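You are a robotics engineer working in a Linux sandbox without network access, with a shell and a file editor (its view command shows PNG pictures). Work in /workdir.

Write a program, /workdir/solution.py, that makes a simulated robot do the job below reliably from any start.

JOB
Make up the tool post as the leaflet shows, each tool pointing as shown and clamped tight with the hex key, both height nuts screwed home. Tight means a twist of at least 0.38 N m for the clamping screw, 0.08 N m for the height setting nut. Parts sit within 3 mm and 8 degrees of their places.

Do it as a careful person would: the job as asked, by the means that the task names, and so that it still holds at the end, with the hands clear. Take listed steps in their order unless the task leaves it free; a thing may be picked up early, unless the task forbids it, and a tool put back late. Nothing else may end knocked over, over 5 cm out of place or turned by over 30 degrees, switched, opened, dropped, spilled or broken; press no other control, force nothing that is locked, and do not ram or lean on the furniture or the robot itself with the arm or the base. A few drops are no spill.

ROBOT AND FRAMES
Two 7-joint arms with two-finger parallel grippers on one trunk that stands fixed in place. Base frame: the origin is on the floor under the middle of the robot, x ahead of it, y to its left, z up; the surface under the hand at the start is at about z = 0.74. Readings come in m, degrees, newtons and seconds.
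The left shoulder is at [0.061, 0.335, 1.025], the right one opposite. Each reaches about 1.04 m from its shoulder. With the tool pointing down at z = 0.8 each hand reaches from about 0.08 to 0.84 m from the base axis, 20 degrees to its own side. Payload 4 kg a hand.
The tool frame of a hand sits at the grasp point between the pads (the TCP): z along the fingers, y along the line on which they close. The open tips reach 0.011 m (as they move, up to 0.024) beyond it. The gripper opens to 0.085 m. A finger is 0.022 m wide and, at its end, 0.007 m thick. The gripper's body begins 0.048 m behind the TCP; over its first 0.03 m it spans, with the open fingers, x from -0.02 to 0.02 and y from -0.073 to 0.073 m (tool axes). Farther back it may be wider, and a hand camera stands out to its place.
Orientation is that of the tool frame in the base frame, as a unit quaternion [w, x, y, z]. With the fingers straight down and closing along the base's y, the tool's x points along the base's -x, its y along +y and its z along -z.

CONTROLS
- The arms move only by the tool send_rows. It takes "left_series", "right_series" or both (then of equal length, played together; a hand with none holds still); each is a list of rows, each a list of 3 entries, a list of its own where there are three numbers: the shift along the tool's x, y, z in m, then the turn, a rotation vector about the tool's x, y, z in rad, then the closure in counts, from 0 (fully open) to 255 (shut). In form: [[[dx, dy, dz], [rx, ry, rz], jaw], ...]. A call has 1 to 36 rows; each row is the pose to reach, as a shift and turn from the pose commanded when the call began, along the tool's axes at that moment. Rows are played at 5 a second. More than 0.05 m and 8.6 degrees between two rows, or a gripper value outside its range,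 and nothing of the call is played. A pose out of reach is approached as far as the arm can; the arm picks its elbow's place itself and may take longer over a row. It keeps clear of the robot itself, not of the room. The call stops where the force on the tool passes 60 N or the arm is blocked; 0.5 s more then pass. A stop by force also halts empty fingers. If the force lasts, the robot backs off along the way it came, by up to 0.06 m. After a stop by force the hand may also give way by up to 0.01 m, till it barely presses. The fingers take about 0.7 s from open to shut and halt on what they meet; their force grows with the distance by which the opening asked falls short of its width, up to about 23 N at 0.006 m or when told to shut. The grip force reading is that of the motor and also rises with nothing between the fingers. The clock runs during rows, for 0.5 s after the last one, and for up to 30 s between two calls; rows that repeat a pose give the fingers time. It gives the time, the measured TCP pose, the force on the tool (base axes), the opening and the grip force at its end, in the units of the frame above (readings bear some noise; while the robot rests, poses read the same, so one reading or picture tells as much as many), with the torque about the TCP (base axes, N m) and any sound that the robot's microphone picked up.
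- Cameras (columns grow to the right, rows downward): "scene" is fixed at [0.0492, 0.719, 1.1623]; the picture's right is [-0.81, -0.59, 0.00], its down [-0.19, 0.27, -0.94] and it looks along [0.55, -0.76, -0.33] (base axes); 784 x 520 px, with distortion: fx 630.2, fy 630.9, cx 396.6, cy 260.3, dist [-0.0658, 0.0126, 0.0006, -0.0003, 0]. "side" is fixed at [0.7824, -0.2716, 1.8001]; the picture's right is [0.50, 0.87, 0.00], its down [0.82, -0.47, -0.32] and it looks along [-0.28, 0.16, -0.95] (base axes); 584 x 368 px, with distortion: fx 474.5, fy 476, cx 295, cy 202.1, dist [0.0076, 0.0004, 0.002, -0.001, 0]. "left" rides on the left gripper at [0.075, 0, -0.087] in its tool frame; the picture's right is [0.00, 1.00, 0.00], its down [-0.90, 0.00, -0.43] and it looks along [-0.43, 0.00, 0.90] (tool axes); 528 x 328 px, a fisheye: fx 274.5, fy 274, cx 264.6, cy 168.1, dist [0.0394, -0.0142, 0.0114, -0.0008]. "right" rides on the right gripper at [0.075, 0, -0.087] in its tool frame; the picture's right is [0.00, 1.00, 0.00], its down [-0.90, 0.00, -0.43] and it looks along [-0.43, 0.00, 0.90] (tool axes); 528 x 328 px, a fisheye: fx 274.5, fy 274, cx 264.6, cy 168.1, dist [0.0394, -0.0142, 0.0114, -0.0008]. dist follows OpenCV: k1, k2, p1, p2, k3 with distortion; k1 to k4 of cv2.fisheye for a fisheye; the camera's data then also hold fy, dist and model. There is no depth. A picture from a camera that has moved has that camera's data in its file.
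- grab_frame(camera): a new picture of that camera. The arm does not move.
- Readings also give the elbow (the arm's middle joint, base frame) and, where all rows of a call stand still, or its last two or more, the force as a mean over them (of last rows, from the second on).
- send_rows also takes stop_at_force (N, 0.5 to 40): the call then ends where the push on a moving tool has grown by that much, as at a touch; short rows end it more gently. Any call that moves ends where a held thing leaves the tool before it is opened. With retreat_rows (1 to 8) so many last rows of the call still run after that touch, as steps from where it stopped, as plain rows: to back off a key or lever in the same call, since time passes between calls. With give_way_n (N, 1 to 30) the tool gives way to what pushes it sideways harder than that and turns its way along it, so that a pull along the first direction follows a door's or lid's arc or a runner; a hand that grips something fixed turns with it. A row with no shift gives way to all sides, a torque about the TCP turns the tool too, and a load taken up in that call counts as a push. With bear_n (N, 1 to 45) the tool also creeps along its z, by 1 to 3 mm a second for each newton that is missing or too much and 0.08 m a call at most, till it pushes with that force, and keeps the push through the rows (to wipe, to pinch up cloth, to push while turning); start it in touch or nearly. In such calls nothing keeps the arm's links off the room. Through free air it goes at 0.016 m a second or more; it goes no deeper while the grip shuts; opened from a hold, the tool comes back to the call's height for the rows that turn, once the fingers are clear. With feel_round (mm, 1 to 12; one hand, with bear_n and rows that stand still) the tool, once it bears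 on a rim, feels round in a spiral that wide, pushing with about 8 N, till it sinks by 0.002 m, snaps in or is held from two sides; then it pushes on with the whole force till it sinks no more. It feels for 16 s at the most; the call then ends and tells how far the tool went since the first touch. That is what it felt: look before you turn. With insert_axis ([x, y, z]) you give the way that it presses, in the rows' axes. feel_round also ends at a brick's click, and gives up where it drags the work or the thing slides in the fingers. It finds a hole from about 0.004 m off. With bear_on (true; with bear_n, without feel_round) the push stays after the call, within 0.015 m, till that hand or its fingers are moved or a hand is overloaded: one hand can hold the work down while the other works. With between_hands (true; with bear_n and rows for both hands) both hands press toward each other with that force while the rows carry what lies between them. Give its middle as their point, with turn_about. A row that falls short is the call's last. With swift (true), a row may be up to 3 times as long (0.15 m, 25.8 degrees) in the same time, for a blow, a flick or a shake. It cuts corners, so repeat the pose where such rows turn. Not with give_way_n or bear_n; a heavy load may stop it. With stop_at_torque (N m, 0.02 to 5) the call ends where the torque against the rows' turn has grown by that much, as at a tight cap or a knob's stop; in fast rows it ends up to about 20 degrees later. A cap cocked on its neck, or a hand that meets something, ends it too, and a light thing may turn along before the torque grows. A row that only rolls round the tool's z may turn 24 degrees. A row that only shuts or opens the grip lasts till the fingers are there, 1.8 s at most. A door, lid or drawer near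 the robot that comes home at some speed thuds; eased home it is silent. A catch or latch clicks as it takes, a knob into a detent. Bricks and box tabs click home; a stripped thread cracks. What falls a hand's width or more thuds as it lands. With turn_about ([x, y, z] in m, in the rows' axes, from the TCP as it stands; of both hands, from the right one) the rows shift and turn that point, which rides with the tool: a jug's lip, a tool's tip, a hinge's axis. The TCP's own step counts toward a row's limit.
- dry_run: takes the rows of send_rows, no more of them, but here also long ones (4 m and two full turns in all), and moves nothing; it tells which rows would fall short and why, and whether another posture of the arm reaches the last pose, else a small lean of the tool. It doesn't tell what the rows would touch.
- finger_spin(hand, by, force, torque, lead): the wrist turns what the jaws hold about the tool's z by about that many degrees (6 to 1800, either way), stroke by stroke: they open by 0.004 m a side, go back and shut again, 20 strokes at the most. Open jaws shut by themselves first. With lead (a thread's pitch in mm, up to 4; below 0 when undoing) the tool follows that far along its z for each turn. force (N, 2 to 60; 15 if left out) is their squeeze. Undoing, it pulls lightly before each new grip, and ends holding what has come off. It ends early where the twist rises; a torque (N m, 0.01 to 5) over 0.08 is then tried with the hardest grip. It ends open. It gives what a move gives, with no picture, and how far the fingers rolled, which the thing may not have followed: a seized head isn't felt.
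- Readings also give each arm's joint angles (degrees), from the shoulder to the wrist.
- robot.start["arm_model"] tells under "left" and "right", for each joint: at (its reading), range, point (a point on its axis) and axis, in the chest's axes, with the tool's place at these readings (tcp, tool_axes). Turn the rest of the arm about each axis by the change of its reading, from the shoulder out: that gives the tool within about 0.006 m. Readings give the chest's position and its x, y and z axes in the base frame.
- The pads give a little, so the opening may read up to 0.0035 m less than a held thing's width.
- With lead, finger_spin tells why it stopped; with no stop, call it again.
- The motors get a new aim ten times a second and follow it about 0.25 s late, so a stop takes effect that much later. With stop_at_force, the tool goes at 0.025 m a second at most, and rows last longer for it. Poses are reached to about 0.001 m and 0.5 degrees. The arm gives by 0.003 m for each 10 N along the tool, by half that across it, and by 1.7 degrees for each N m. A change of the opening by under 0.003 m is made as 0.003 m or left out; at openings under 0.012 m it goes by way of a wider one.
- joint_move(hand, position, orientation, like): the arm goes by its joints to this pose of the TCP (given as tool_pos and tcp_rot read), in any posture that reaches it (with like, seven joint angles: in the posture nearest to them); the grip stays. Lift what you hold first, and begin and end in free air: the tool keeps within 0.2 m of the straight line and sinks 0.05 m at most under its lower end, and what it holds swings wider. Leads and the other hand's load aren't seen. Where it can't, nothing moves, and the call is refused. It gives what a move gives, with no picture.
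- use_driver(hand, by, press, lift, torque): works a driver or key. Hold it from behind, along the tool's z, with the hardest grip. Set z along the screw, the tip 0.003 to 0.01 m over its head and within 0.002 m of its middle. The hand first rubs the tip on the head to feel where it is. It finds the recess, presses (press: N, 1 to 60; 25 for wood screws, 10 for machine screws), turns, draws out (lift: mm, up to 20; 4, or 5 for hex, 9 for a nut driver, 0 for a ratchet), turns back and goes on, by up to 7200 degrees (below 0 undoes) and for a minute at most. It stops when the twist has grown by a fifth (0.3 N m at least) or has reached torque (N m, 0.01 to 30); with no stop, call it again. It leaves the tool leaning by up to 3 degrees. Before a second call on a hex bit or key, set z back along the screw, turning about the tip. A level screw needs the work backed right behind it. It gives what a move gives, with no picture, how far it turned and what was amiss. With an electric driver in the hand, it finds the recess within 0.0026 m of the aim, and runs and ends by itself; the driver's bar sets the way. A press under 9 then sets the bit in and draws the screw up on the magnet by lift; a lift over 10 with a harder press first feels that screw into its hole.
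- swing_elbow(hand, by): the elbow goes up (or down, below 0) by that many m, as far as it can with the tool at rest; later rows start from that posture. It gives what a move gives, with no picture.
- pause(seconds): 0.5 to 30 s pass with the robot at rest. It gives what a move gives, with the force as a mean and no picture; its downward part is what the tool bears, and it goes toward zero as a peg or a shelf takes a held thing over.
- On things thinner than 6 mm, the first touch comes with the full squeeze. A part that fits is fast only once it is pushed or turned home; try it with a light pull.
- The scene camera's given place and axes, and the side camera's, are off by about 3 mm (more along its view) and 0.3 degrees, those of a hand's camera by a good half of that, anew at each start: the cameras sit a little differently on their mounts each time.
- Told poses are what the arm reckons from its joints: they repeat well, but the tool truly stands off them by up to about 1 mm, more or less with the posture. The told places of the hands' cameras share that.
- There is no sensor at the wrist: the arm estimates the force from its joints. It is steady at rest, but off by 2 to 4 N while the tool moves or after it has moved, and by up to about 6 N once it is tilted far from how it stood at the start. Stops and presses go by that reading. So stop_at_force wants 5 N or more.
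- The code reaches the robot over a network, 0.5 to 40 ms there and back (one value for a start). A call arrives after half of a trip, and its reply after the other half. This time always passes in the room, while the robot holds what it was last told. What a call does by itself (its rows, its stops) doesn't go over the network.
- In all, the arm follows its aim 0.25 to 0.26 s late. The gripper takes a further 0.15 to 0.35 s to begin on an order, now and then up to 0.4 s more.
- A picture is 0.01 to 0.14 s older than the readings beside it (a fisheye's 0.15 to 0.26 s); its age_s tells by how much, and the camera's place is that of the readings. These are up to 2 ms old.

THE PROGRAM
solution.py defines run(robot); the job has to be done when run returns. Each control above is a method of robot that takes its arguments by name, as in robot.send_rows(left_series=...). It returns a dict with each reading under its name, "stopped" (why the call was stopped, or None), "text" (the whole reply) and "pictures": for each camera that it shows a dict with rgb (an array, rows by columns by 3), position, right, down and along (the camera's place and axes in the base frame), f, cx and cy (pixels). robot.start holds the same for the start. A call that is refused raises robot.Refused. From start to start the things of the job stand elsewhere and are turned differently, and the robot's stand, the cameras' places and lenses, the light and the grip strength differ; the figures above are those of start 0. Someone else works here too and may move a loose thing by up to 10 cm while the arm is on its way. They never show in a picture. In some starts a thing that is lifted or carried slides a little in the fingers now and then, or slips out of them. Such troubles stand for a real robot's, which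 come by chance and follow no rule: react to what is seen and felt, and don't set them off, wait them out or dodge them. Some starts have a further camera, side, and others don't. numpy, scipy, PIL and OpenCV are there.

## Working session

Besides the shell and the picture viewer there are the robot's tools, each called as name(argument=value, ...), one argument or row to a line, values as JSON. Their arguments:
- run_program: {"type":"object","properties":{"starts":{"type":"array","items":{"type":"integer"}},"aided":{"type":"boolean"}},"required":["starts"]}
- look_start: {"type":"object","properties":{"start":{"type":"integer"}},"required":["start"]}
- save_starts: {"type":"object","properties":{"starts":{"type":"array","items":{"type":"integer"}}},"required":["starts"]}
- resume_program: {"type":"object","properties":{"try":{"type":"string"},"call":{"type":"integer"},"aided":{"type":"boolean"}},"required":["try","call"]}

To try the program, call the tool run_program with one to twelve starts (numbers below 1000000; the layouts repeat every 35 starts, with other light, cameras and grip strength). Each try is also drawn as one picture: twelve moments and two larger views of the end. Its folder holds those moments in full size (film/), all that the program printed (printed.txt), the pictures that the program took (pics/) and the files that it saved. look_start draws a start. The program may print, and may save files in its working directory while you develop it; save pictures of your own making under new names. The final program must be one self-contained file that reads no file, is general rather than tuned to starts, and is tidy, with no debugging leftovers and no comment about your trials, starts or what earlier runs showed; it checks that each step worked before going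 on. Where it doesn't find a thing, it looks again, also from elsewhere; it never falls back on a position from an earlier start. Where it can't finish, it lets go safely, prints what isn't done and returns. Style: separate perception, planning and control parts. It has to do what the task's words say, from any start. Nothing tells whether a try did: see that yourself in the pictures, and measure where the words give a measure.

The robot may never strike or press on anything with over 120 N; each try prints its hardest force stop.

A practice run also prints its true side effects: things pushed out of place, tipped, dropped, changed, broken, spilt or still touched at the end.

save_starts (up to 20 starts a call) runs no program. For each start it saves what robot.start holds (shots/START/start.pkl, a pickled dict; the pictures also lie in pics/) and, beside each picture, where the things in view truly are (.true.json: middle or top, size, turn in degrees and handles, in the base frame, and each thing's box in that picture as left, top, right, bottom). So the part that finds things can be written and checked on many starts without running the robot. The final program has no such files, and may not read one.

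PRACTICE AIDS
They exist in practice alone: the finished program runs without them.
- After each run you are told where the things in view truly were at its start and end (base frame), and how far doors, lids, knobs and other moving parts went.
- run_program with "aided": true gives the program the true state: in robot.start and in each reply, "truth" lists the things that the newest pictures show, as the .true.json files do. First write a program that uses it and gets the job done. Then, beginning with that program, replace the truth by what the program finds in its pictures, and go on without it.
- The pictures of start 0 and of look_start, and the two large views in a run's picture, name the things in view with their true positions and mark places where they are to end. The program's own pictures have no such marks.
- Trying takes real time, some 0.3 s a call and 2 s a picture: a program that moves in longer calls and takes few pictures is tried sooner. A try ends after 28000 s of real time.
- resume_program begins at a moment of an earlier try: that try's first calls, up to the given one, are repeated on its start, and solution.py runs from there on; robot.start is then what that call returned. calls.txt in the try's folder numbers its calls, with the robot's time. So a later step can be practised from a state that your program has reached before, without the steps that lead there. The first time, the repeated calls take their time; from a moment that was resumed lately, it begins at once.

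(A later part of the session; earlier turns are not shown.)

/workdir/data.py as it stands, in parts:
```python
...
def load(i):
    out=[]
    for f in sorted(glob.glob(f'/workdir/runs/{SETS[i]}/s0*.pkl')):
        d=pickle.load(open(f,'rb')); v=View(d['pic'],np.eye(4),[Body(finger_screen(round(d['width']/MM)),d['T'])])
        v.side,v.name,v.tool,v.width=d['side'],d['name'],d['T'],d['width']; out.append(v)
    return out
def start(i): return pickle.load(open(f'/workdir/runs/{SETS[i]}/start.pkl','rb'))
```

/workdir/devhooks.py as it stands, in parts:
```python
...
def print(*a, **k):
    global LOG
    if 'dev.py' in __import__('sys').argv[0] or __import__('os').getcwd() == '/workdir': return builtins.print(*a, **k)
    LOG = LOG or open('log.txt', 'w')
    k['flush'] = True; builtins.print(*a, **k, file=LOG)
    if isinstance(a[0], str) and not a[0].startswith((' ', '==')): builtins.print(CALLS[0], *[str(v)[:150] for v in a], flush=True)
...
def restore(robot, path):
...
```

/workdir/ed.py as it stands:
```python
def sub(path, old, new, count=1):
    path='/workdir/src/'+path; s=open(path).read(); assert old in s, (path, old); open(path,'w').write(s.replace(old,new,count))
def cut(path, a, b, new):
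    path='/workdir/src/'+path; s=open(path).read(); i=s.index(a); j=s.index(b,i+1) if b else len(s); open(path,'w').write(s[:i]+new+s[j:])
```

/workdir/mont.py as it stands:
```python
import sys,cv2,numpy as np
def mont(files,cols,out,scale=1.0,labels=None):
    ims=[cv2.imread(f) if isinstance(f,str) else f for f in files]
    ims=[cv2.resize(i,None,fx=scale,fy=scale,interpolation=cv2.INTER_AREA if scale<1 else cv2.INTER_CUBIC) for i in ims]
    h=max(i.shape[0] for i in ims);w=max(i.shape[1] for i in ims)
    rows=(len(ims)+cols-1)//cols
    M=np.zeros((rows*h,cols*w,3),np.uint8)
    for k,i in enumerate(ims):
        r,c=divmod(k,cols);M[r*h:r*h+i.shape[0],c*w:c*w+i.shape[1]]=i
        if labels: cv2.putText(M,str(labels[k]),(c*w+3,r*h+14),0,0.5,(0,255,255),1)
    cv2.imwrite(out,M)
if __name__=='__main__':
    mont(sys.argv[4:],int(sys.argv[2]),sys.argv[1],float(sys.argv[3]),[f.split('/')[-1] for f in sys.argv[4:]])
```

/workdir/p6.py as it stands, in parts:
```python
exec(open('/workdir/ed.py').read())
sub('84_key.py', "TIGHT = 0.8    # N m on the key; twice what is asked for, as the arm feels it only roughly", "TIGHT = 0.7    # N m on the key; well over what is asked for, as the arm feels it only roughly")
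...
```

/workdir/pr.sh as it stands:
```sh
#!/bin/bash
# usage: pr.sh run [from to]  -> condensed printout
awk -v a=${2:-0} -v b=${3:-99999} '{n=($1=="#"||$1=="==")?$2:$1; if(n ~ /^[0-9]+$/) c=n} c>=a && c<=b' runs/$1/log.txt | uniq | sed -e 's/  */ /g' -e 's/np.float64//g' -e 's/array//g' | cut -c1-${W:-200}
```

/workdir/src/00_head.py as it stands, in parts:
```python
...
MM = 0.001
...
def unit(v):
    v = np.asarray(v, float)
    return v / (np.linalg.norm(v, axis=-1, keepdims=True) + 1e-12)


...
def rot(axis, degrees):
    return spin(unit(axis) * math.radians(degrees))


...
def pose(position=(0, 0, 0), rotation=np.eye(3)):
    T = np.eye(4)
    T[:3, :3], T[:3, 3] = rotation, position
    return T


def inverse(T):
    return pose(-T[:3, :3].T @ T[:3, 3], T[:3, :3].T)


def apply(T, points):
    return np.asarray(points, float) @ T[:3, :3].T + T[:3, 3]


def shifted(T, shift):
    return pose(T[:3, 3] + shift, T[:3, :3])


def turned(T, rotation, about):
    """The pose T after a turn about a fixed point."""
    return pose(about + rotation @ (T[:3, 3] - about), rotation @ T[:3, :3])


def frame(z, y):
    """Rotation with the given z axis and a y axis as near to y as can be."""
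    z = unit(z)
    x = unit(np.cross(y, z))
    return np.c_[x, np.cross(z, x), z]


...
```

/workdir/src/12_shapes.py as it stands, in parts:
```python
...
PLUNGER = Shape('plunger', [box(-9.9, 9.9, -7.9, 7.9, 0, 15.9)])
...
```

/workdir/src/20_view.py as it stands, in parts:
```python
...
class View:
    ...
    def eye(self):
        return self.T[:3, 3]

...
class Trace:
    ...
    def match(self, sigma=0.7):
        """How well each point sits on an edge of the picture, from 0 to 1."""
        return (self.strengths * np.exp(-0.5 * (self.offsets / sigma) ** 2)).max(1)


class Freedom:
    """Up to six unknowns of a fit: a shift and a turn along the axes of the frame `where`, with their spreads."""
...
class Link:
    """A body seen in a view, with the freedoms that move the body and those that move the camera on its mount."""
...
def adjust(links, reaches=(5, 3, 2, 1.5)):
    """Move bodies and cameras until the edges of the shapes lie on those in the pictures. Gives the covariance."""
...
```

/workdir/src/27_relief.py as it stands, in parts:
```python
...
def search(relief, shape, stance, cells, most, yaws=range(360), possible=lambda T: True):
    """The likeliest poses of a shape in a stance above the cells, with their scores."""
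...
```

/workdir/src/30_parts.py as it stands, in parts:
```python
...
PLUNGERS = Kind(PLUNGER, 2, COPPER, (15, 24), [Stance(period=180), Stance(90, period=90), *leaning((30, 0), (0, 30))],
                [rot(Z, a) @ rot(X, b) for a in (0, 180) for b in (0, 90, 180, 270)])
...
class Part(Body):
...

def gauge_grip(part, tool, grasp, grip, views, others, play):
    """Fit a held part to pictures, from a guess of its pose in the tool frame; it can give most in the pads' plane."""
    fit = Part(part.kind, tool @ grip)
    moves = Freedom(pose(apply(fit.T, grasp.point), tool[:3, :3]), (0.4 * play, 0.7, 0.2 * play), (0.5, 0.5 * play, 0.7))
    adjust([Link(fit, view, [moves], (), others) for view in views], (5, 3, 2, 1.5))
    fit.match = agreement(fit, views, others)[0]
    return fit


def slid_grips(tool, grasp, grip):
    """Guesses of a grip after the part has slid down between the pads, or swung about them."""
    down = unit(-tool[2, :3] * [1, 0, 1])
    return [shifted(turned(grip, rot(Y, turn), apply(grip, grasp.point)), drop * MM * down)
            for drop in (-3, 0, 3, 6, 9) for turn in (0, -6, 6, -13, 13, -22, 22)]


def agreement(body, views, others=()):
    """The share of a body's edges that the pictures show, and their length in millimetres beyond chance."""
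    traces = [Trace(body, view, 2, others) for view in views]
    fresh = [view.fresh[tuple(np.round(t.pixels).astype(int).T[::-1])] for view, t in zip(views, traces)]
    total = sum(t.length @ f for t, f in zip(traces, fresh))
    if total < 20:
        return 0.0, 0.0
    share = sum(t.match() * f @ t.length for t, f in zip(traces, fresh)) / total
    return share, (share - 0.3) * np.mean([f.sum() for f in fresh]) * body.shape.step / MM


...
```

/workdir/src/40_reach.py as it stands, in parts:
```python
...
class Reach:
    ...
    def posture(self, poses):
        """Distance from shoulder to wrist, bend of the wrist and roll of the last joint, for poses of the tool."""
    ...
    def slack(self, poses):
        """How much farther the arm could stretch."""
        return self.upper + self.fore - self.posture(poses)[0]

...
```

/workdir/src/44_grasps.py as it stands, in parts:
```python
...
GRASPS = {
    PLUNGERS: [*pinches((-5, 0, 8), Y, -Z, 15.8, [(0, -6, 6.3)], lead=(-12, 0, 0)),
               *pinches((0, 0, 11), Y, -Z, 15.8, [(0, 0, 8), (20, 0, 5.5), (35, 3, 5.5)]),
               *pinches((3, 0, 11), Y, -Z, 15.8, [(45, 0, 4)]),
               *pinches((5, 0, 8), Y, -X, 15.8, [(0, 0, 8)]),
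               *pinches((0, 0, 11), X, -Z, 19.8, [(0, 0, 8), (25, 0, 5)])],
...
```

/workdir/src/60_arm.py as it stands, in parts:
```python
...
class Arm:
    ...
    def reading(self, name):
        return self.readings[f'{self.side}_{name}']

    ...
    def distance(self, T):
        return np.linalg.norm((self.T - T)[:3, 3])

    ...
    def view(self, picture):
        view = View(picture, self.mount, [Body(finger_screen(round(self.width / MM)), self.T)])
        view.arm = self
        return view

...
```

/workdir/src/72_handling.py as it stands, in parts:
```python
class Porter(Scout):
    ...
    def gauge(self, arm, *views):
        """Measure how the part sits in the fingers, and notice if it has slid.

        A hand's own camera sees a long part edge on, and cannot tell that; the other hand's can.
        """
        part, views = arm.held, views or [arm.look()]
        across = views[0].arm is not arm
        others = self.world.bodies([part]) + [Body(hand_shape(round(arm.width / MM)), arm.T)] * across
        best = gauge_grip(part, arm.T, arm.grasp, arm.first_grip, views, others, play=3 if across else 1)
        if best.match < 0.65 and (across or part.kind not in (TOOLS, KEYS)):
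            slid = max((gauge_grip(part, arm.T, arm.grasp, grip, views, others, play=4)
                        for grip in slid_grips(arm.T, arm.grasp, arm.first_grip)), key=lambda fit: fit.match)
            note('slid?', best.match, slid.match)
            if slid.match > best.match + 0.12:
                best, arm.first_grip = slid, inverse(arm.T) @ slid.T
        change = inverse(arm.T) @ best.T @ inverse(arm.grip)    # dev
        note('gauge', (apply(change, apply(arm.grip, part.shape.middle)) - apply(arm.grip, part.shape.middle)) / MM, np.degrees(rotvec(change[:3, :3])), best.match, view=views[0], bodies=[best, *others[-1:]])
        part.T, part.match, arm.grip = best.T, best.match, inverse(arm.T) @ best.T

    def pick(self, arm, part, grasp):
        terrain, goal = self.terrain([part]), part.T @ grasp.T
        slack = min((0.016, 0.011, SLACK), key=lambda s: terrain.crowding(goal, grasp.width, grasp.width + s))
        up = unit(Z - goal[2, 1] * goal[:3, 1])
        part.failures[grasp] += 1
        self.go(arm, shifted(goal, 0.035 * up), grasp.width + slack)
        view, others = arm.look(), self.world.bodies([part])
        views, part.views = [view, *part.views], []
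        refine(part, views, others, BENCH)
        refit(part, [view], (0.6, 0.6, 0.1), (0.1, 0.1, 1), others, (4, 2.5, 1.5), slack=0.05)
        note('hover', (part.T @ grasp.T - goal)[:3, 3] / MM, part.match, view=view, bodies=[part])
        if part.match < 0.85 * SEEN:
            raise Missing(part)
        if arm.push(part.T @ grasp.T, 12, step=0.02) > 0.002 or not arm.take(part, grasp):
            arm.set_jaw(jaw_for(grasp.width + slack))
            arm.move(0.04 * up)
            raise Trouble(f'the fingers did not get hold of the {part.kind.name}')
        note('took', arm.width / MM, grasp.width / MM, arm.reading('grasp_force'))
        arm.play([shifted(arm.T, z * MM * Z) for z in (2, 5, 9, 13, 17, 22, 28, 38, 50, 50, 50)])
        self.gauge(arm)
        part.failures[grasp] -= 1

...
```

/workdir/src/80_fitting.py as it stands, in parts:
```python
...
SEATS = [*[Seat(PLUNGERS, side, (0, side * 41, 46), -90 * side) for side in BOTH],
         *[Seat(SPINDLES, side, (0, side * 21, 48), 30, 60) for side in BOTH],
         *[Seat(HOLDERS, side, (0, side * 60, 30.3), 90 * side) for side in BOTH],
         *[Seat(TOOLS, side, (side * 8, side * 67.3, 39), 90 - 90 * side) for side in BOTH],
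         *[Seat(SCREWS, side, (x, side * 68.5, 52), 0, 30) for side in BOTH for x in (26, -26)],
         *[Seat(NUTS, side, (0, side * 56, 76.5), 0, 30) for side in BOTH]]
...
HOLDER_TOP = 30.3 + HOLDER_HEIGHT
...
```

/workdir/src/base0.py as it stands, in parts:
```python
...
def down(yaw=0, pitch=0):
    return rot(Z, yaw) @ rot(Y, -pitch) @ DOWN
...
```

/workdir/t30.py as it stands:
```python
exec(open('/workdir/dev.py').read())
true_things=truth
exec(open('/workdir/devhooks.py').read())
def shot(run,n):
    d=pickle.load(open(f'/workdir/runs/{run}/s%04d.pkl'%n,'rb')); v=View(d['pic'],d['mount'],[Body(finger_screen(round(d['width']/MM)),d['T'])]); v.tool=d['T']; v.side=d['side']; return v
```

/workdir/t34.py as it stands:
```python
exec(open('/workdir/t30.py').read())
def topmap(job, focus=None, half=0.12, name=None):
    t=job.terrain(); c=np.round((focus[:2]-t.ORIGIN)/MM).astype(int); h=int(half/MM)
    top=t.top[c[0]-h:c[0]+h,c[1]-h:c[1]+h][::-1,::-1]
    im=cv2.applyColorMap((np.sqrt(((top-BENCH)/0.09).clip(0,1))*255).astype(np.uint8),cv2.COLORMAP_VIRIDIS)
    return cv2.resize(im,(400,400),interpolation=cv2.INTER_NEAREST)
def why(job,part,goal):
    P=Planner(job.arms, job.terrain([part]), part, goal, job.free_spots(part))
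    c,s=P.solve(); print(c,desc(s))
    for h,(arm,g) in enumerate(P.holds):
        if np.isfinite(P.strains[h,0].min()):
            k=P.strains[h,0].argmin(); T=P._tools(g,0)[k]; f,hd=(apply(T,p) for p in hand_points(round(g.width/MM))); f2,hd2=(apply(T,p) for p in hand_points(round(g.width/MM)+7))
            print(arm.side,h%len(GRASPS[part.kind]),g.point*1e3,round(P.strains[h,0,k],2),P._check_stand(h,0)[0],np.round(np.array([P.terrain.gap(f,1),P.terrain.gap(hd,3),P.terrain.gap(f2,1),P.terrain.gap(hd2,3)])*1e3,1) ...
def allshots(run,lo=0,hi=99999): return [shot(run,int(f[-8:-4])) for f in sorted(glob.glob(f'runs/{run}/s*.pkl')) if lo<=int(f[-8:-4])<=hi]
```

```bash
cd /workdir; R=runs/039_start6; python3 mont.py v/a.png 4 0.8 $R/o0169* $R/o0173* $R/o0221* $R/o0225* $R/o0273* $R/o0277_g* $R/o0306* $R/o0310_g*; grep -h -A1 'slid?' runs/039*/log.txt runs/03[0-8]*/printed.txt | sed -e 's/  */ /g' | grep -v '^--' | cut -c1-150 | head -120
```

```text
 93 slid? 0.56 0.82 
 93 gauge [-3.18 0.08 3.61] [-0.07 2.13 -0.5 ] 0.82 TRUE [1.48 4.05 3.75] yaw -114.0 -114 tilt 0 2.2 
 159 slid? 0.64 0.65 
 159 gauge [0.33 0.6 0.15] [ 1.36 0.13 -0.09] 0.64 TRUE [0.15 1.09 0.66] yaw -17.0 -138 tilt 2 1.4 
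 185 slid? 0.65 0.65 
 185 gauge [-0.38 -0.39 -0.17] [-0.37 0.39 -0.05] 0.65 TRUE [-1.35 0.89 0.27] yaw -157.0 -157 tilt 0 0.5 
 249 slid? 0.58 0.62 
 249 gauge [ 0.16 1.02 -0.14] [-0.47 -0.06 -0.53] 0.58 TRUE [0.79 1.12 0.99] yaw -90.0 -89 tilt 1 0.6 
 416 slid? 0.57 0.66 
 416 gauge [-0.12 0.95 -0.02] [0.04 0.09 0.1 ] 0.57 TRUE [-1.31 0.15 -2.02] yaw 164.0 -139 tilt 80 81.8 
 479 slid? 0.61 0.7 
 479 gauge [-0.2 0.42 0.05] [-0.06 0.35 -0.15] 0.61 TRUE [-0.63 0.67 -1.82] yaw -136.0 -124 tilt 81 82.1 
 539 slid? 0.62 0.68 
 539 gauge [-0.18 0.02 -0.13] [-0.02 -0.07 -0.03] 0.62 TRUE [ 0.86 1.22 -1.93] yaw 32.0 89 tilt 81 82.1 
 93 slid? 0.61 0.83 
 93 gauge [-3.1 -0.26 3.55] [-0.1 1.42 -0.13] 0.83 TRUE [1.01 1.77 3.61] yaw 61.0 -118 tilt 0 1.5 
 131 slid? 0.57 0.85 
 131 gauge [-2.11 0.72 5.03] [ 0.1 0.9 -0.26] 0.85 TRUE [-1.16 2.38 5.27] yaw -89.0 90 tilt 1 1.2 
 160 slid? 0.58 0.65 
 160 gauge [-0.09 -0.19 0.01] [-1.54 0.46 -0.12] 0.58 TRUE [ 0.22 -1.99 1.43] yaw 4.0 -55 tilt 2 1.7 
 164 slid? 0.52 0.56 
 164 gauge [ 0.13 0.12 -0.06] [0.25 0.67 0.43] 0.52 TRUE [ 0.02 -1.86 1.98] yaw -31.0 -90 tilt 0 0.7 
 193 slid? 0.64 0.7 
 193 gauge [-0.34 -0.81 0.46] [-0.14 -0.23 0.31] 0.64 TRUE [ 0.2 -0.82 -0.18] yaw 90.0 -90 tilt 1 0.3 
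 220 slid? 0.61 0.62 
 220 gauge [ 0.82 -0.46 -0.17] [0.73 0.57 0.86] 0.61 TRUE [-0.22 -1.29 0.69] yaw 90.0 89 tilt 1 0.6 
 418 slid? 0.61 0.64 
 418 gauge [-0.76 -0.65 -0.02] [-0.1 0.39 -0.47] 0.61 TRUE [-0.06 -2.35 -1.68] yaw 63.0 -175 tilt 80 81.6 
 121 slid? 0.63 0.85 
 121 gauge [-3.54 0.62 2.76] [-0.11 1.96 0.77] 0.85 TRUE [1.6 1.46 4.36] yaw 33.0 -147 tilt 0 1.7 
 152 slid? 0.64 0.66 
 152 gauge [-0.09 -0.03 0.08] [ 0.3 0.07 -0.03] 0.64 TRUE [ 0.01 -1.5 0.99] yaw -169.0 130 tilt 0 0.4 
 156 slid? 0.64 0.69 
 156 gauge [0.23 0.19 0.04] [-0.02 0.57 -0.12] 0.64 TRUE [ 0.68 -1.41 0.33] yaw -149.0 150 tilt 1 1.0 
 207 slid? 0.64 0.67 
 207 gauge [ 0.17 -0.08 -0.16] [-0.07 -0.08 0.01] 0.64 TRUE [-0.76 -0.44 0.63] yaw 90.0 90 tilt 1 0.3 
 235 slid? 0.64 0.65 
 235 gauge [ 0.18 0.5 -0.09] [ 0.2 -0.12 -0.31] 0.64 TRUE [-0.17 0. 1.04] yaw -90.0 -89 tilt 1 0.2 
 456 slid? 0.61 0.63 
 456 gauge [-0.41 0.08 0. ] [ 0.03 -0.03 0. ] 0.61 TRUE [-0.84 -0.55 -0.04] yaw -82.0 -173 tilt 0 0.1 
 460 slid? 0.63 0.64 
 460 gauge [ 0.02 0.19 -0.02] [-0.03 0.11 -0. ] 0.63 TRUE [-0.27 -0.04 0.13] yaw -89.0 180 tilt 0 0.5 
 85 slid? 0.58 0.59 
 85 gauge [-0.69 -0.37 -0.14] [ 0.46 0.07 -0. ] 0.58 TRUE [-0.26 -0.2 0.22] yaw -178.0 46 tilt 0 0.6 
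 89 slid? 0.62 0.68 
 89 gauge [-0.54 -0.52 0.06] [-0.15 -0.62 -0.01] 0.62 TRUE [ 0.91 -0.7 0.78] yaw 136.0 0 tilt 0 0.6 
 173 slid? 0.62 0.76 
 173 gauge [-5.63 1.82 3.18] [ 0.34 -20.19 -1.03] 0.76 TRUE [-2.45 -3.15 5.94] yaw 61.0 61 tilt 0 20.3 
 310 slid? 0.57 0.74 
 310 gauge [-3.06 0.91 0.87] [ 0.02 -4.19 0.17] 0.74 TRUE [-0.01 -2.82 2.15] yaw -92.0 89 tilt 1 4.5 
 224 slid? 0.56 0.62 
 224 gauge [ 0.48 -0.49 0.05] [-0.66 -0.07 0.05] 0.56 
 278 slid? 0.58 0.61 
 278 gauge [0.03 0.45 0.18] [0.28 1.4 0.86] 0.58 
 304 slid? 0.57 0.61 
 304 gauge [ 0.85 -0.16 0.22] [ 0.34 0.41 -0.08] 0.57 
 342 slid? 0.55 0.73 
 342 gauge [ 0.5 -0.94 7.78] [-0.04 -1.48 -0.22] 0.73 
 382 slid? 0.54 0.58 
 382 gauge [-0.36 -0.14 0.27] [0.31 0.55 0.25] 0.54 TRUE [-0.24 0.17 -1.7 ] yaw -90.0 179 tilt 3 1.6 
 382 slid? 0.56 0.65 
 382 gauge [-0.12 0. 0.1 ] [0.27 0.29 0.23] 0.56 TRUE [-0. 0.35 0.18] yaw -90.0 179 tilt 0 0.5 
 514 slid? 0.54 0.55 
 514 gauge [-0.81 -0.71 -0.16] [-0.16 0. 0. ] 0.54 TRUE [-0.1 -0.66 1.84] yaw -90.0 -80 tilt 0 0.3 
 677 slid? 0.53 0.57 
 677 gauge [-0.45 0.05 -0.02] [-0.06 0.03 0.01] 0.53 TRUE [ 2.25 0.57 -0.46] yaw -95.0 -5 tilt 0 89.9 
 681 slid? 0.59 0.58 
 681 gauge [ 0.25 -0.17 0.14] [0.42 0.32 0.16] 0.59 TRUE [ 0.32 -8.61 0.65] yaw 160.0 -82 tilt 55 115.1 
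 696 slid? 0.55 0.61 
 696 gauge [0.45 0.07 0.5 ] [-0.13 0.66 -0.11] 0.55 TRUE [0.82 0.57 0.42] yaw 45.0 26 tilt 90 89.1 
 726 slid? 0.59 0.59 
 726 gauge [-0.32 -0.65 -0.17] [-0.29 -0.27 -0.55] 0.59 TRUE [0.83 0.24 1.1 ] yaw 45.0 -31 tilt 90 89.9 
 766 slid? 0.43 0.58 
 766 gauge [ 1.98 -0.1 13.61] [ 0.22 14.48 -0.16] 0.58 TRUE [ -4.89 -14.95 8.12] yaw 158.0 -90 tilt 54 119.2 
 771 slid? 0.52 0.59 
 771 gauge [-0.19 -0.17 -0.06] [ 0.34 -0.1 0.33] 0.52 TRUE [2.85 3.65 9.85] yaw -95.0 -5 tilt 13 90.1 
 787 slid? 0.64 0.64 
 787 gauge [ 0.38 1.29 -0.73] [-0.08 -0.53 -0.13] 0.64 TRUE [ 0.23 -9.5 0.74] yaw 162.0 -81 tilt 55 115.6 
 963 slid? 0.51 0.52 
 963 gauge [-0.37 -0.64 1.07] [0.62 0.17 0.25] 0.51 TRUE [0.51 0.4 4.74] yaw 178.0 85 tilt 167 96.0 
 1023 slid? 0.6 0.6 
 1023 gauge [-0.5 0.59 -0.02] [-0.62 -0.4 0.01] 0.6 TRUE [-0.25 0.28 0.16] yaw 53.0 -81 tilt 0 0.7 
 1027 slid? 0.57 0.58 
 1027 gauge [-0.15 -0.38 0.14] [ 0.42 0.03 -0. ] 0.57 TRUE [-0.58 -0.5 0.09] yaw 74.0 -61 tilt 0 0.3 
 1064 slid? 0.59 0.6 
 1064 gauge [ 0.29 -0.29 -0.07] [0.73 0.03 0. ] 0.59 TRUE [-0.33 -0.32 0.48] yaw 0.0 -1 tilt 0 0.7 
 1068 slid? 0.48 0.61 
 1068 gauge [-1.74 0.47 3.98] [-0.9 1.01 0. ] 0.61 TRUE [-0.12 -0.62 1. ] yaw -61.0 -62 tilt 0 1.4 
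```

View /workdir/v/a.png

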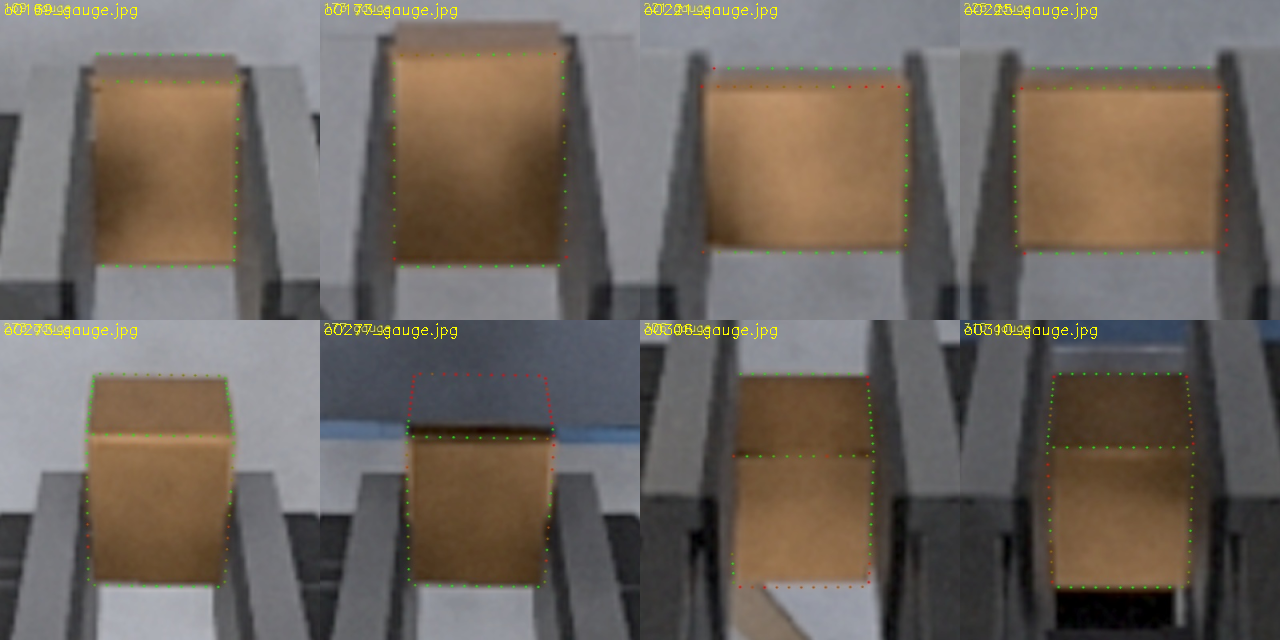

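```bash
cd /workdir; cat > t35.py <<'E'
exec(open('/workdir/t34.py').read())
S=pickle.load(open('shots/10/start.pkl','rb'))
for s in ('left','right'):
    for k,v in S['arm_model'][s].items(): print(s,k,np.array(v).tolist())
print(S['chest position'])
for v in allshots('039_start10',0,28): print(v.tool[:3,3],v.tool[:3,2],v.tool[:3,0])
job=restore(None,'039_start10/c0028'); a=job.arms[0]; print(a.T,a.reading('joint angles'),a.reading('elbow'),a.reach.posture(a.T))
job=restore(None,'039_start3/c0278'); a=job.arms[1]; print(a.T,a.reading('joint angles'),a.reach.posture(a.T), job.world.block.T[:3,3])
T=SEATS[6].T; along=a.grasp.point[0]*X
bed = pose(np.array([-30, np.sign(T[1, 3]) * 71, HOLDER_TOP]) * MM, T[:3, :3]) @ pose(-along)
G=job.world.block.T @ shifted(bed, 0.035 * Z) @ a.grasp.T
print(G,a.reach.posture(G),a.reach.slack(G))
E
python3 t35.py; tail -3 runs/039_start10/calls.txt | cut -c1-300; grep -h 'out of reach' runs/0*/log.txt runs/0[23]*/printed.txt | sed -e 's/.*(row/(row/' | cut -c1-90 | sed 's/[0-9.]* m and.*//; s/row [0-9]*//' | sort | uniq -c | sort -rn | head
```

```text
left at [133.93, -38.08, 86.28, 86.32, 38.31, 95.15, 135.17]
left range [[-175.0, 175.0], [-126.0, 126.0], [-175.0, 175.0], [2.0, 145.0], [-175.0, 175.0], [-117.0, 117.0], [-175.0, 175.0]]
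left point [[0.06, 0.33, -0.1284], [0.0639, 0.3263, 0.0], [0.1585, 0.4153, 0.1656], [0.2447, 0.5054, 0.3351], [0.3888, 0.3564, 0.3579], [0.4638, 0.2822, 0.3675], [0.4641, 0.2823, 0.2]]
left axis [[0.0, 0.0, -1.0], [0.7202, -0.6938, 0.0], [0.4279, 0.4442, 0.7871], [0.5916, 0.5207, -0.6155], [0.7093, -0.6991, 0.0904], [0.7018, 0.7124, 0.0023], [0.0021, 0.0013, -1.0]]
left slides [False, False, False, False, False, False, False]
left tcp [0.4643, 0.2825, 0.058]
left tool_axes [[-1.0, -0.0044, -0.0021], [-0.0044, 1.0, 0.0013], [0.0021, 0.0013, -1.0]]
right at [22.96, 21.89, -15.04, 68.12, 5.55, 90.61, 143.11]
right range [[-175.0, 175.0], [-126.0, 126.0], [-175.0, 175.0], [2.0, 145.0], [-175.0, 175.0], [-117.0, 117.0], [-175.0, 175.0]]
right point [[0.06, -0.33, -0.1284], [0.0621, -0.3349, 0.0], [0.1368, -0.3102, 0.1952], [0.2052, -0.2745, 0.391], [0.3681, -0.1443, 0.3941], [0.4527, -0.0806, 0.3953], [0.4527, -0.0803, 0.2278]]
right axis [[0.0, 0.0, 1.0], [-0.3902, 0.9207, 0.0], [-0.3433, -0.1455, -0.9279], [-0.5985, 0.7952, 0.0968], [-0.7996, -0.6004, -0.0116], [-0.6004, 0.7997, 0.0001], [-0.0007, -0.0006, 1.0]]
right slides [False, False, False, False, False, False, False]
right tcp [0.4528, -0.0803, 0.0858]
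right tool_axes [[-1.0, -0.0002, -0.0007], [-0.0002, 1.0, 0.0006], [0.0007, 0.0006, -1.0]]
[-0.0, -0.0001, 1.0249]
[0.58 0.51 0.91] [ 0.18  0.01 -0.98] [ 0.98 -0.    0.18]
[0.53 0.38 0.91] [ 0.18 -0.01 -0.98] [0.98 0.   0.18]
[0.58 0.25 0.91] [ 0.18 -0.   -0.98] [0.98 0.   0.18]
[0.53 0.12 0.91] [ 0.18 -0.   -0.98] [0.98 0.   0.18]
[0.68 0.12 0.91] [ 0.43  0.   -0.9 ] [0.9  0.   0.43]
[0.74 0.25 0.91] [ 0.43 -0.   -0.9 ] [ 0.9  -0.    0.43]
[0.68 0.38 0.91] [ 0.43  0.   -0.9 ] [0.9  0.   0.43]
[0.74 0.51 0.91] [ 0.43  0.01 -0.9 ] [ 0.9  -0.    0.43]
[[ 0.07 -1.    0.02  0.69]
 [-0.98 -0.07 -0.18  0.08]
 [ 0.18 -0.01 -0.98  0.9 ]
 [ 0.    0.    0.    1.  ]] [175.4, -74.1, 93.0, 47.0, 69.5, 91.0, 42.6] [0.4628, 0.3502, 1.1459] (array(0.67), np.float64(74.01689381161233), np.float64(71.71309941575205))
[[ 1.    0.06  0.04  0.46]
 [ 0.04 -0.9   0.43 -0.02]
 [ 0.06 -0.42 -0.9   0.98]
 [ 0.    0.    0.    1.  ]] [-5.7, 29.0, -45.1, 96.0, 0.5, 46.4, -30.0] (array(0.5), np.float64(51.06192335989807), np.float64(6.160942177045309)) [0.66 0.08 0.74]
[[ 1.   -0.    0.    0.63]
 [-0.   -1.   -0.    0.15]
 [ 0.    0.   -1.    0.87]
 [ 0.    0.    0.    1.  ]] (array(0.76), np.float64(101.4701624447136), np.float64(40.890214269618376)) -0.027337838139676496
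106 143.7 s send_rows
107 147.8 s send_rows
108 149.3 s send_rows
      8 (: joint 1 at its end (1 is at the shoulder); short by 
```

```bash
cd /workdir; cat > t35.py <<'E'
import pickle
for k in range(35):
    S=pickle.load(open(f'shots/{k}/start.pkl','rb'))
    print(k,[round(a) for a in S['left_joint angles']],[round(a,2) for a in S['left_tool_pos']],round(S['left_elbow'][2],2),'|',[round(a) for a in S['right_joint angles']],[round(a,2) for a in S['right_tool_pos']],round(S['right_elbow'][2],2))
E
python3 t35.py; cat > t36.py <<'E'
exec(open('/workdir/t34.py').read())
for f in sorted(glob.glob('runs/039_start[23]/c*.state')+glob.glob('runs/039_start11/c*.state')+glob.glob('runs/039_start6/c*.state'))[::2]:
    job=restore(None,f[5:-6]); print(f[5:-6],*[(np.round(a.reading('joint angles')).astype(int).tolist(),round(a.reading('elbow')[2],2),'P' if a.T[2,3]>1.02 and abs(a.T[1,3])>0.44 else '') for a in job.arms])
E
python3 t36.py
```

```text
0 [8, 16, -23, 80, 6, 85, 149] [0.43, 0.15, 1.1] 1.43 | [-36, 20, -74, 87, 19, 88, 141] [0.41, -0.22, 1.1] 1.42
1 [4, 19, -32, 83, 10, 82, 144] [0.44, 0.14, 1.07] 1.43 | [-11, 19, -49, 84, 14, 84, 142] [0.43, -0.16, 1.08] 1.43
2 [-4, 27, -32, 83, 15, 74, 150] [0.51, 0.19, 1.01] 1.4 | [-40, 38, -83, 91, 38, 85, 135] [0.47, -0.28, 1.03] 1.36
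3 [-32, 32, -72, 83, 30, 87, 141] [0.48, 0.25, 1.06] 1.38 | [-17, 30, -56, 78, 25, 84, 143] [0.5, -0.21, 1.05] 1.39
4 [-28, 36, -72, 85, 34, 84, 136] [0.49, 0.23, 1.03] 1.37 | [-8, 18, -45, 84, 13, 83, 143] [0.43, -0.16, 1.08] 1.43
5 [-9, 25, -35, 85, 14, 74, 153] [0.5, 0.22, 1.02] 1.41 | [-40, 18, -76, 87, 18, 89, 144] [0.4, -0.23, 1.11] 1.43
6 [-3, 15, -36, 80, 9, 88, 148] [0.43, 0.17, 1.11] 1.43 | [-26, 32, -65, 83, 29, 83, 141] [0.49, -0.23, 1.04] 1.38
7 [15, 21, -24, 72, 8, 88, 142] [0.45, 0.1, 1.1] 1.42 | [28, 26, 63, 86, -23, 82, -143] [0.49, -0.43, 1.05] 1.4
8 [-2, 31, -40, 74, 20, 82, 144] [0.52, 0.16, 1.04] 1.39 | [-15, 28, -47, 84, 21, 76, 146] [0.5, -0.21, 1.01] 1.4
9 [5, 30, -28, 75, 14, 78, 148] [0.52, 0.15, 1.02] 1.39 | [-41, 32, -80, 84, 31, 90, 143] [0.46, -0.29, 1.08] 1.39
10 [134, -38, 86, 86, 38, 95, 135] [0.46, 0.28, 1.08] 1.36 | [23, 22, -15, 68, 6, 91, 143] [0.45, -0.08, 1.11] 1.42
11 [-26, 25, -57, 79, 21, 87, 150] [0.48, 0.25, 1.08] 1.41 | [-1, 32, -40, 73, 20, 82, 143] [0.52, -0.15, 1.03] 1.38
12 [1, 18, -35, 80, 10, 85, 145] [0.44, 0.15, 1.09] 1.43 | [-48, 36, -88, 90, 36, 89, 139] [0.45, -0.31, 1.06] 1.37
13 [-29, 23, -56, 84, 19, 82, 153] [0.47, 0.27, 1.06] 1.41 | [-4, 20, -42, 86, 14, 79, 141] [0.44, -0.15, 1.05] 1.42
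14 [-10, 32, -49, 80, 24, 78, 141] [0.51, 0.18, 1.01] 1.38 | [-31, 21, -72, 85, 20, 89, 139] [0.41, -0.2, 1.11] 1.42
15 [-10, 19, -25, 92, 9, 71, 163] [0.48, 0.26, 1.01] 1.42 | [-22, 29, -58, 79, 24, 86, 145] [0.49, -0.23, 1.07] 1.4
16 [138, -38, 94, 91, 38, 86, 135] [0.47, 0.27, 1.04] 1.36 | [10, 20, -28, 75, 9, 88, 143] [0.44, -0.12, 1.1] 1.42
17 [-7, 30, -42, 78, 20, 79, 146] [0.51, 0.18, 1.03] 1.39 | [-13, 29, -46, 82, 21, 78, 146] [0.5, -0.2, 1.02] 1.39
18 [6, 18, -30, 81, 9, 83, 144] [0.44, 0.14, 1.08] 1.43 | [-32, 34, -73, 85, 32, 85, 140] [0.48, -0.25, 1.05] 1.38
19 [-2, 11, -28, 88, 5, 82, 154] [0.42, 0.2, 1.09] 1.44 | [-29, 22, -71, 88, 21, 85, 137] [0.42, -0.2, 1.08] 1.42
20 [24, 18, -26, 88, 8, 76, 130] [0.37, 0.05, 1.04] 1.43 | [-49, 31, -85, 85, 31, 92, 145] [0.45, -0.31, 1.09] 1.39
21 [-1, 14, -31, 87, 8, 81, 149] [0.43, 0.17, 1.08] 1.43 | [-27, 39, -66, 82, 35, 81, 141] [0.53, -0.25, 1.0] 1.36
22 [-23, 5, 16, 96, -2, 79, -140] [0.34, 0.54, 1.07] 1.44 | [-38, 34, -81, 83, 34, 91, 139] [0.47, -0.27, 1.07] 1.38
23 [-6, 23, -30, 81, 11, 79, 156] [0.5, 0.22, 1.05] 1.42 | [2, 17, -32, 79, 9, 87, 146] [0.43, -0.15, 1.1] 1.43
24 [-12, 33, -51, 80, 26, 78, 140] [0.51, 0.18, 1.01] 1.38 | [-1, 19, -39, 82, 12, 82, 142] [0.44, -0.14, 1.07] 1.42
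25 [23, 39, -22, 49, 14, 94, 141] [0.54, 0.03, 1.07] 1.35 | [39, 34, 82, 90, -34, 85, -136] [0.48, -0.4, 1.03] 1.37
26 [6, 19, -30, 80, 10, 84, 144] [0.44, 0.13, 1.08] 1.42 | [-40, 33, -78, 86, 32, 87, 141] [0.47, -0.28, 1.06] 1.38
27 [-40, 24, -69, 80, 22, 90, 152] [0.46, 0.29, 1.11] 1.41 | [17, 22, -23, 73, 8, 86, 141] [0.45, -0.09, 1.09] 1.42
28 [24, 38, -17, 51, 11, 93, 143] [0.54, 0.04, 1.07] 1.36 | [29, 24, 66, 86, -22, 84, -142] [0.47, -0.44, 1.06] 1.41
29 [8, 35, -33, 69, 18, 81, 141] [0.53, 0.1, 1.01] 1.37 | [-44, 37, -86, 90, 37, 87, 138] [0.46, -0.29, 1.05] 1.37
30 [8, 20, -31, 74, 10, 89, 142] [0.44, 0.12, 1.11] 1.42 | [-27, 32, -66, 82, 29, 84, 141] [0.49, -0.23, 1.05] 1.39
31 [21, 36, -20, 46, 12, 100, 145] [0.54, 0.07, 1.11] 1.37 | [-46, 38, -88, 93, 39, 86, 136] [0.45, -0.3, 1.03] 1.36
32 [7, 22, -32, 81, 12, 80, 140] [0.45, 0.11, 1.05] 1.42 | [-50, 33, -89, 88, 34, 91, 143] [0.44, -0.32, 1.08] 1.38
33 [-8, 13, -37, 86, 8, 84, 151] [0.42, 0.19, 1.09] 1.44 | [-42, 39, -84, 92, 39, 85, 134] [0.46, -0.28, 1.02] 1.35
34 [-9, 20, -48, 83, 15, 84, 141] [0.43, 0.15, 1.08] 1.42 | [-43, 36, -85, 90, 36, 87, 138] [0.46, -0.29, 1.05] 1.37
039_start11/c0000 ([-26, 25, -57, 79, 21, 87, 150], 1.41, '') ([-1, 32, -40, 73, 20, 82, 143], 1.38, '')
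039_start11/c0110 ([18, 48, 11, 72, -32, 58, -95], 1.31, '') ([-35, 0, -10, 109, 0, 71, 74], 1.45, 'P')
039_start11/c0170 ([31, 56, 17, 46, -14, 79, -38], 1.26, '') ([-30, 0, -6, 110, 0, 70, 74], 1.45, 'P')
039_start11/c0227 ([17, 56, -13, 53, 11, 72, 62], 1.26, '') ([-19, 0, 5, 110, 0, 70, 74], 1.45, 'P')
039_start11/c0309 ([24, 62, 12, 39, -11, 78, -16], 1.22, '') ([-3, 0, 21, 110, 0, 70, 75], 1.45, 'P')
039_start11/c0356 ([19, 48, 22, 80, -19, 56, 7], 1.31, '') ([9, -1, 32, 110, 1, 70, 74], 1.45, 'P')
039_start11/c0437 ([17, 60, -11, 46, 10, 76, 50], 1.24, '') ([8, -1, 32, 110, 1, 70, 74], 1.45, 'P')
039_start11/c0500 ([19, 51, -6, 62, 5, 67, 20], 1.29, '') ([8, -1, 32, 110, 1, 70, 74], 1.45, 'P')
039_start2/c0000 ([-4, 27, -32, 83, 15, 74, 150], 1.4, '') ([-40, 38, -83, 91, 38, 85, 135], 1.36, '')
039_start2/c0110 ([26, 57, 36, 59, -50, 79, -70], 1.25, '') ([-78, 2, -54, 108, 2, 70, 73], 1.45, 'P')
039_start2/c0172 ([29, 56, 10, 46, -9, 79, 79], 1.26, '') ([-62, 2, -38, 109, 1, 70, 73], 1.45, 'P')
039_start2/c0230 ([33, 57, 29, 54, -24, 75, 5], 1.25, '') ([-27, 0, -3, 110, 0, 70, 74], 1.45, 'P')
039_start2/c0310 ([26, 62, 20, 40, -18, 79, 7], 1.22, '') ([-17, 0, 8, 110, 0, 70, 74], 1.45, 'P')
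039_start2/c0359 ([22, 51, 37, 78, -33, 61, 20], 1.28, '') ([-23, 0, 0, 110, 0, 70, 74], 1.45, 'P')
039_start2/c0439 ([16, 59, -14, 46, 12, 75, 64], 1.24, '') ([-23, 0, 0, 110, 0, 70, 74], 1.45, 'P')
039_start3/c0073 ([-50, 1, -26, 109, 0, 70, 74], 1.45, 'P') ([12, 65, -48, 42, 27, 72, 51], 1.21, '')
039_start3/c0138 ([30, 62, -25, 44, 41, 84, 70], 1.22, '') ([-71, 1, -47, 109, 1, 70, 74], 1.45, 'P')
039_start3/c0189 ([18, 57, -17, 45, 15, 79, -11], 1.26, '') ([-71, 1, -47, 109, 1, 70, 74], 1.45, 'P')
039_start3/c0244 ([23, 61, -14, 42, 12, 78, -32], 1.23, '') ([-71, 1, -46, 109, 1, 70, 74], 1.45, 'P')
039_start3/c0401 ([12, 60, -13, 45, 12, 75, -21], 1.23, '') ([-57, 1, -33, 109, 1, 70, 74], 1.45, 'P')
039_start3/c0473 ([25, 57, 23, 53, -19, 74, -96], 1.25, '') ([-50, 1, -27, 109, 1, 70, 73], 1.45, 'P')
039_start6/c0070 ([-9, 0, 15, 110, 0, 70, 74], 1.45, 'P') ([-4, 67, -52, 46, 19, 68, 67], 1.19, '')
039_start6/c0185 ([49, 57, 5, 58, -5, 65, 16], 1.26, '') ([-8, 0, 16, 110, 0, 70, 74], 1.45, 'P')
039_start6/c0289 ([26, 60, 30, 48, -47, 80, -79], 1.23, '') ([15, -2, 39, 111, 1, 70, 74], 1.44, 'P')
039_start6/c0340 ([13, -1, 36, 111, 1, 70, 74], 1.45, 'P') ([31, 60, 18, 44, -16, 78, 102], 1.23, '')
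```

```bash
cd /workdir; ./pr.sh 039_start6 0 152; grep -h shoved runs/03[01]_start22/printed.txt runs/039*/log.txt; ls runs/039_start6 | head -30; ls runs/039_start6/film
```

```text
== 0 find the things 0 t 0.0 wall 0 cpu 1
 70 survey {} 3 [704.66 -19.2 739.35] 
== 70 draw the block within reach 0 t 103.3 wall 889 cpu 160
 70 plan nut 0.02 pick r g1 tilt0 | place r g1 tilt0
 77 inspect nut [-0.67 0.11 0.07] 0.77 TRUE [-0.26 -0.47 -0.49] yaw -175.0 -4 tilt 0 0.1 
 77 plan nut 0.02 pick r g1 tilt0 | place r g1 tilt0
 81 hover [ 0.2 0.06 -0.03] 0.79 TRUE [-0.51 -0.58 -0.45] yaw -175.0 46 tilt 0 0.2 
 83 took 20.4 21.8 39.8 
 85 slid? 0.58 0.59 
 85 gauge [-0.69 -0.37 -0.14] [ 0.46 0.07 -0. ] 0.58 TRUE [-0.26 -0.2 0.22] yaw -178.0 46 tilt 0 0.6 
 85 plan nut 0.01 place r g1 tilt0
 89 slid? 0.62 0.68 
 89 gauge [-0.54 -0.52 0.06] [-0.15 -0.62 -0.01] 0.62 TRUE [ 0.91 -0.7 0.78] yaw 136.0 0 tilt 0 0.6 
 98 shoved [15.4 -0.7 4. ] [-34.45 -2.92 9.41] -38.0 
 116 shoved [17.9 0.1 -0.1] [-14.86 -2.98 8.25] -20.0 
 136 shoved [19.1 -2.2 1.5] [-15.42 3.91 8.15] -20.0 
draw the block within reach: the block did not come within reach
== 152 draw the block within reach 1 t 260.2 wall 1022 cpu 183
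== 152 fit the left plunger 0 t 260.2 wall 1022 cpu 183
 152 plan plunger 8.24 pick l g4 tilt19 | put l g4 tilt20 @[ 0.5 -0.14 0.74] | pick l g1 tilt0 | place l g1 tilt0
   100 shoved [ 0.6 -1.7 -0.1] [-35.98  -1.88  -0.25] -28.18 
   114 shoved [ 6.6 -1.  11.5] [-90.71  -1.47  12.77] -89.0 
   132 shoved [17.2 -1.1  6. ] [-47.47  -3.57  10.53] -53.0 
   152 shoved [15.1  1.3  1.6] [-18.42   3.62   6.06] -20.0 
   174 shoved [16.5 -1.1 -0.5] [-12.24   2.8    5.09] -14.0 
   196 shoved [16.6 -2.3  0.4] [-11.67   2.13   4.63] -14.0 
   218 shoved [15.9 -2.   0.8] [-12.11   2.19   4.19] -14.0 
   240 shoved [13.2 -1.2 -1.2] [-10.97   1.99   3.52] -11.0 
   262 shoved [13.1 -0.8 -0.1] [-11.31   2.1    3.87] -11.0 
   284 shoved [12.5 -1.9 -0.4] [-11.32   1.65   3.87] -11.0 
   358 shoved [11.4 -2.4 -1.3] [-11.38   2.41   3.97] -11.0 
   380 shoved [13.3 -2.2 -0.8] [-11.11   2.01   3.88] -11.0 
   402 shoved [11.9 -2.5 -1.7] [-11.62   2.18   4.35] -11.0 
   424 shoved [12.9 -3.4 -0.1] [-11.44   1.79   3.92] -11.0 
   446 shoved [12.4 -1.2 -0.2] [-11.32   1.9    4.16] -11.0 
   468 shoved [11.3 -2.1  0.4] [-11.38   1.47   4.01] -11.0 
   490 shoved [12.6 -1.4 -1.8] [-11.13   2.44   3.84] -11.0 
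   512 shoved [12.  -0.2  1.5] [-11.11   1.98   3.98] -11.0 
   534 shoved [12.   0.4 -0.9] [-11.3    1.73   3.78] -11.0 
   608 shoved [11.8 -1.4 -0.8] [-11.61   1.82   3.87] -11.0 
   630 shoved [10.1 -2.7 -1.2] [-11.33   1.62   4.  ] -11.0 
   98 shoved [15.4 -0.7  4. ] [-34.45  -2.92   9.41] -38.0 
   116 shoved [17.9  0.1 -0.1] [-14.86  -2.98   8.25] -20.0 
   136 shoved [19.1 -2.2  1.5] [-15.42   3.91   8.15] -20.0 
c0000.state
c0070.state
c0152.state
c0185.state
c0239.state
c0289.state
c0322.state
c0340.state
calls.txt
film
film.png
log.txt
o0077_inspect.jpg
o0081_hover.jpg
o0085_gauge.jpg
o0089_gauge.jpg
o0161_inspect.jpg
o0165_hover.jpg
o0169_gauge.jpg
o0173_gauge.jpg
o0185_inspect.jpg
o0213_inspect.jpg
o0217_hover.jpg
o0221_gauge.jpg
o0225_gauge.jpg
o0239_inspect.jpg
o0265_inspect.jpg
o0269_hover.jpg
o0273_gauge.jpg
o0277_block.jpg
00_0s.png
01_25s.png
02_67s.png
03_98s.png
04_126s.png
05_163s.png
06_233s.png
07_299s.png
08_377s.png
09_466s.png
10_650s.png
11_739s.png
```

```bash
cd /workdir; cat ed.py; cp -r src v/src_039; cat > p7.py <<'E'
exec(open('/workdir/ed.py').read())
cut('src/30_parts.py','def gauge_grip','def agreement','''def gauge_grip(part, tool, grasp, grip, views, others, shift_mm=(0.4, 0.7, 0.25), swing_degrees=0.5):
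    """Fit a held part to pictures, from a guess of its pose in the tool frame.

    The shifts are level between the pads, across them, and down. The part's size in a picture may not set its distance.
    """
    fit = Part(part.kind, tool @ grip)
    moves = Freedom(pose(apply(fit.T, grasp.point), frame(downhill(tool), tool[:3, 1])), shift_mm, (0.5, swing_degrees, 0.7))
    links = [Link(fit, view, [moves], [Freedom(pose(view.eye, frame(fit.middle - view.eye, tool[:3, 1])), (0, 0, 3), 0)],
                  others) for view in views]
    adjust(links, (5, 3, 2, 1.5))
    fit.match = agreement(fit, views, others)[0]
    for link in links:
        link.view.T = link.view_start
    return fit


def downhill(tool):
    """The steepest way down in the plane of the pads."""
    return unit(tool[2, 1] * tool[:3, 1] - Z)


def gauge_slide(part, tool, grasp, grip, views, others):
    """The likeliest fit of a held part that has slid down between the pads, or swung about them."""
    fits = []
    for drop, turn in itertools.product((0, 3, 6, 9), (0, -6, 6, -13, 13, -22, 22)):
        slid = shifted(turned(grip, rot(Y, turn), apply(grip, grasp.point)), drop * MM * downhill(tool) @ tool[:3, :3])
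        fits.append(gauge_grip(part, tool, grasp, slid, views, others, (0.5, 0.7, 1.2), 2))
        fits[-1].match -= 0.004 * abs(turn)
    return max(fits, key=lambda fit: fit.match)


''')
sub('src/72_handling.py','''        best = gauge_grip(part, arm.T, arm.grasp, arm.first_grip, views, others, play=3 if across else 1)
''','''        held = (part, arm.T, arm.grasp, arm.first_grip, views, others)
        best = gauge_grip(*held, (1.2, 0.7, 1.0), 1.5) if across else gauge_grip(*held)
''')
sub('src/72_handling.py','''            slid = max((gauge_grip(part, arm.T, arm.grasp, grip, views, others, play=4)
                        for grip in slid_grips(arm.T, arm.grasp, arm.first_grip)), key=lambda fit: fit.match)
''','''            slid = gauge_slide(*held)
''')
sub('src/72_handling.py','''        up = unit(Z - goal[2, 1] * goal[:3, 1])
''','''        up = -downhill(goal)
''')
E
python3 p7.py; cat > t35.py <<'E'
exec(open('/workdir/t34.py').read())
import re
for run in ('039_start2','039_start3','039_start6','039_start11'):
    L=open(f'runs/{run}/log.txt').read().split('\n'); g=None
    for l in L:
        m=re.search(r'plan plunger [\d.]+ (?:place|put) . g(\d+)',l)
        if 'plan' in l and not 'plunger' in l: g=None
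        m2=re.search(r'plan plunger [\d.]+ pick . g(\d+)',l)
        if m or m2: g=GRASPS[PLUNGERS][int((m or m2).group(1))]
        m=re.match(r'\s*(\d+) gauge',l)
        if m and g:
            v=shot(run,int(m.group(1))); p=Part(PLUNGERS,np.eye(4)); a=(p,v.tool,g,inverse(g.T),[v],[])
            f=gauge_grip(*a); s=gauge_slide(*a)
            print(run,m.group(1),*[(np.round((apply(inverse(v.tool)@k.T,PLUNGER.middle)-apply(inverse(g.T),PLUNGER.middle))*1e3,1),round(k.match,2)) for k in (f,s)])
E
python3 t35.py
```

```text
def sub(path, old, new, count=1):
    path='/workdir/src/'+path; s=open(path).read(); assert old in s, (path, old); open(path,'w').write(s.replace(old,new,count))
def cut(path, a, b, new):
    path='/workdir/src/'+path; s=open(path).read(); i=s.index(a); j=s.index(b,i+1) if b else len(s); open(path,'w').write(s[:i]+new+s[j:])Traceback (most recent call last):
  File "/workdir/p7.py", line 2, in <module>
    cut('src/30_parts.py','def gauge_grip','def agreement','''def gauge_grip(part, tool, grasp, grip, views, others, shift_mm=(0.4, 0.7, 0.25), swing_degrees=0.5):
    ~~~^^^^^^^^^^^^^^^^^^^^^^^^^^^^^^^^^^^^^^^^^^^^^^^^^^^^^^^^^^^^^^^^^^^^^^^^^^^^^^^^^^^^^^^^^^^^^^^^^^^^^^^^^^^^^^^^^^^^^^^^^^^^^^^^^^^^^^^^^^^^^^^^^^^^^^^^^^^^
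        """Fit a held part to pictures, from a guess of its pose in the tool frame.
        ^^^^^^^^^^^^^^^^^^^^^^^^^^^^^^^^^^^^^^^^^^^^^^^^^^^^^^^^^^^^^^^^^^^^^^^^^^^
    ...<28 lines>...
    
    
    ''')
    ^^^^
  File "<string>", line 4, in cut
FileNotFoundError: [Errno 2] No such file or directory: '/workdir/src/src/30_parts.py'
Traceback (most recent call last):
  File "/workdir/t35.py", line 13, in <module>
    f=gauge_grip(*a); s=gauge_slide(*a)
TypeError: gauge_grip() missing 1 required positional argument: 'play'
```

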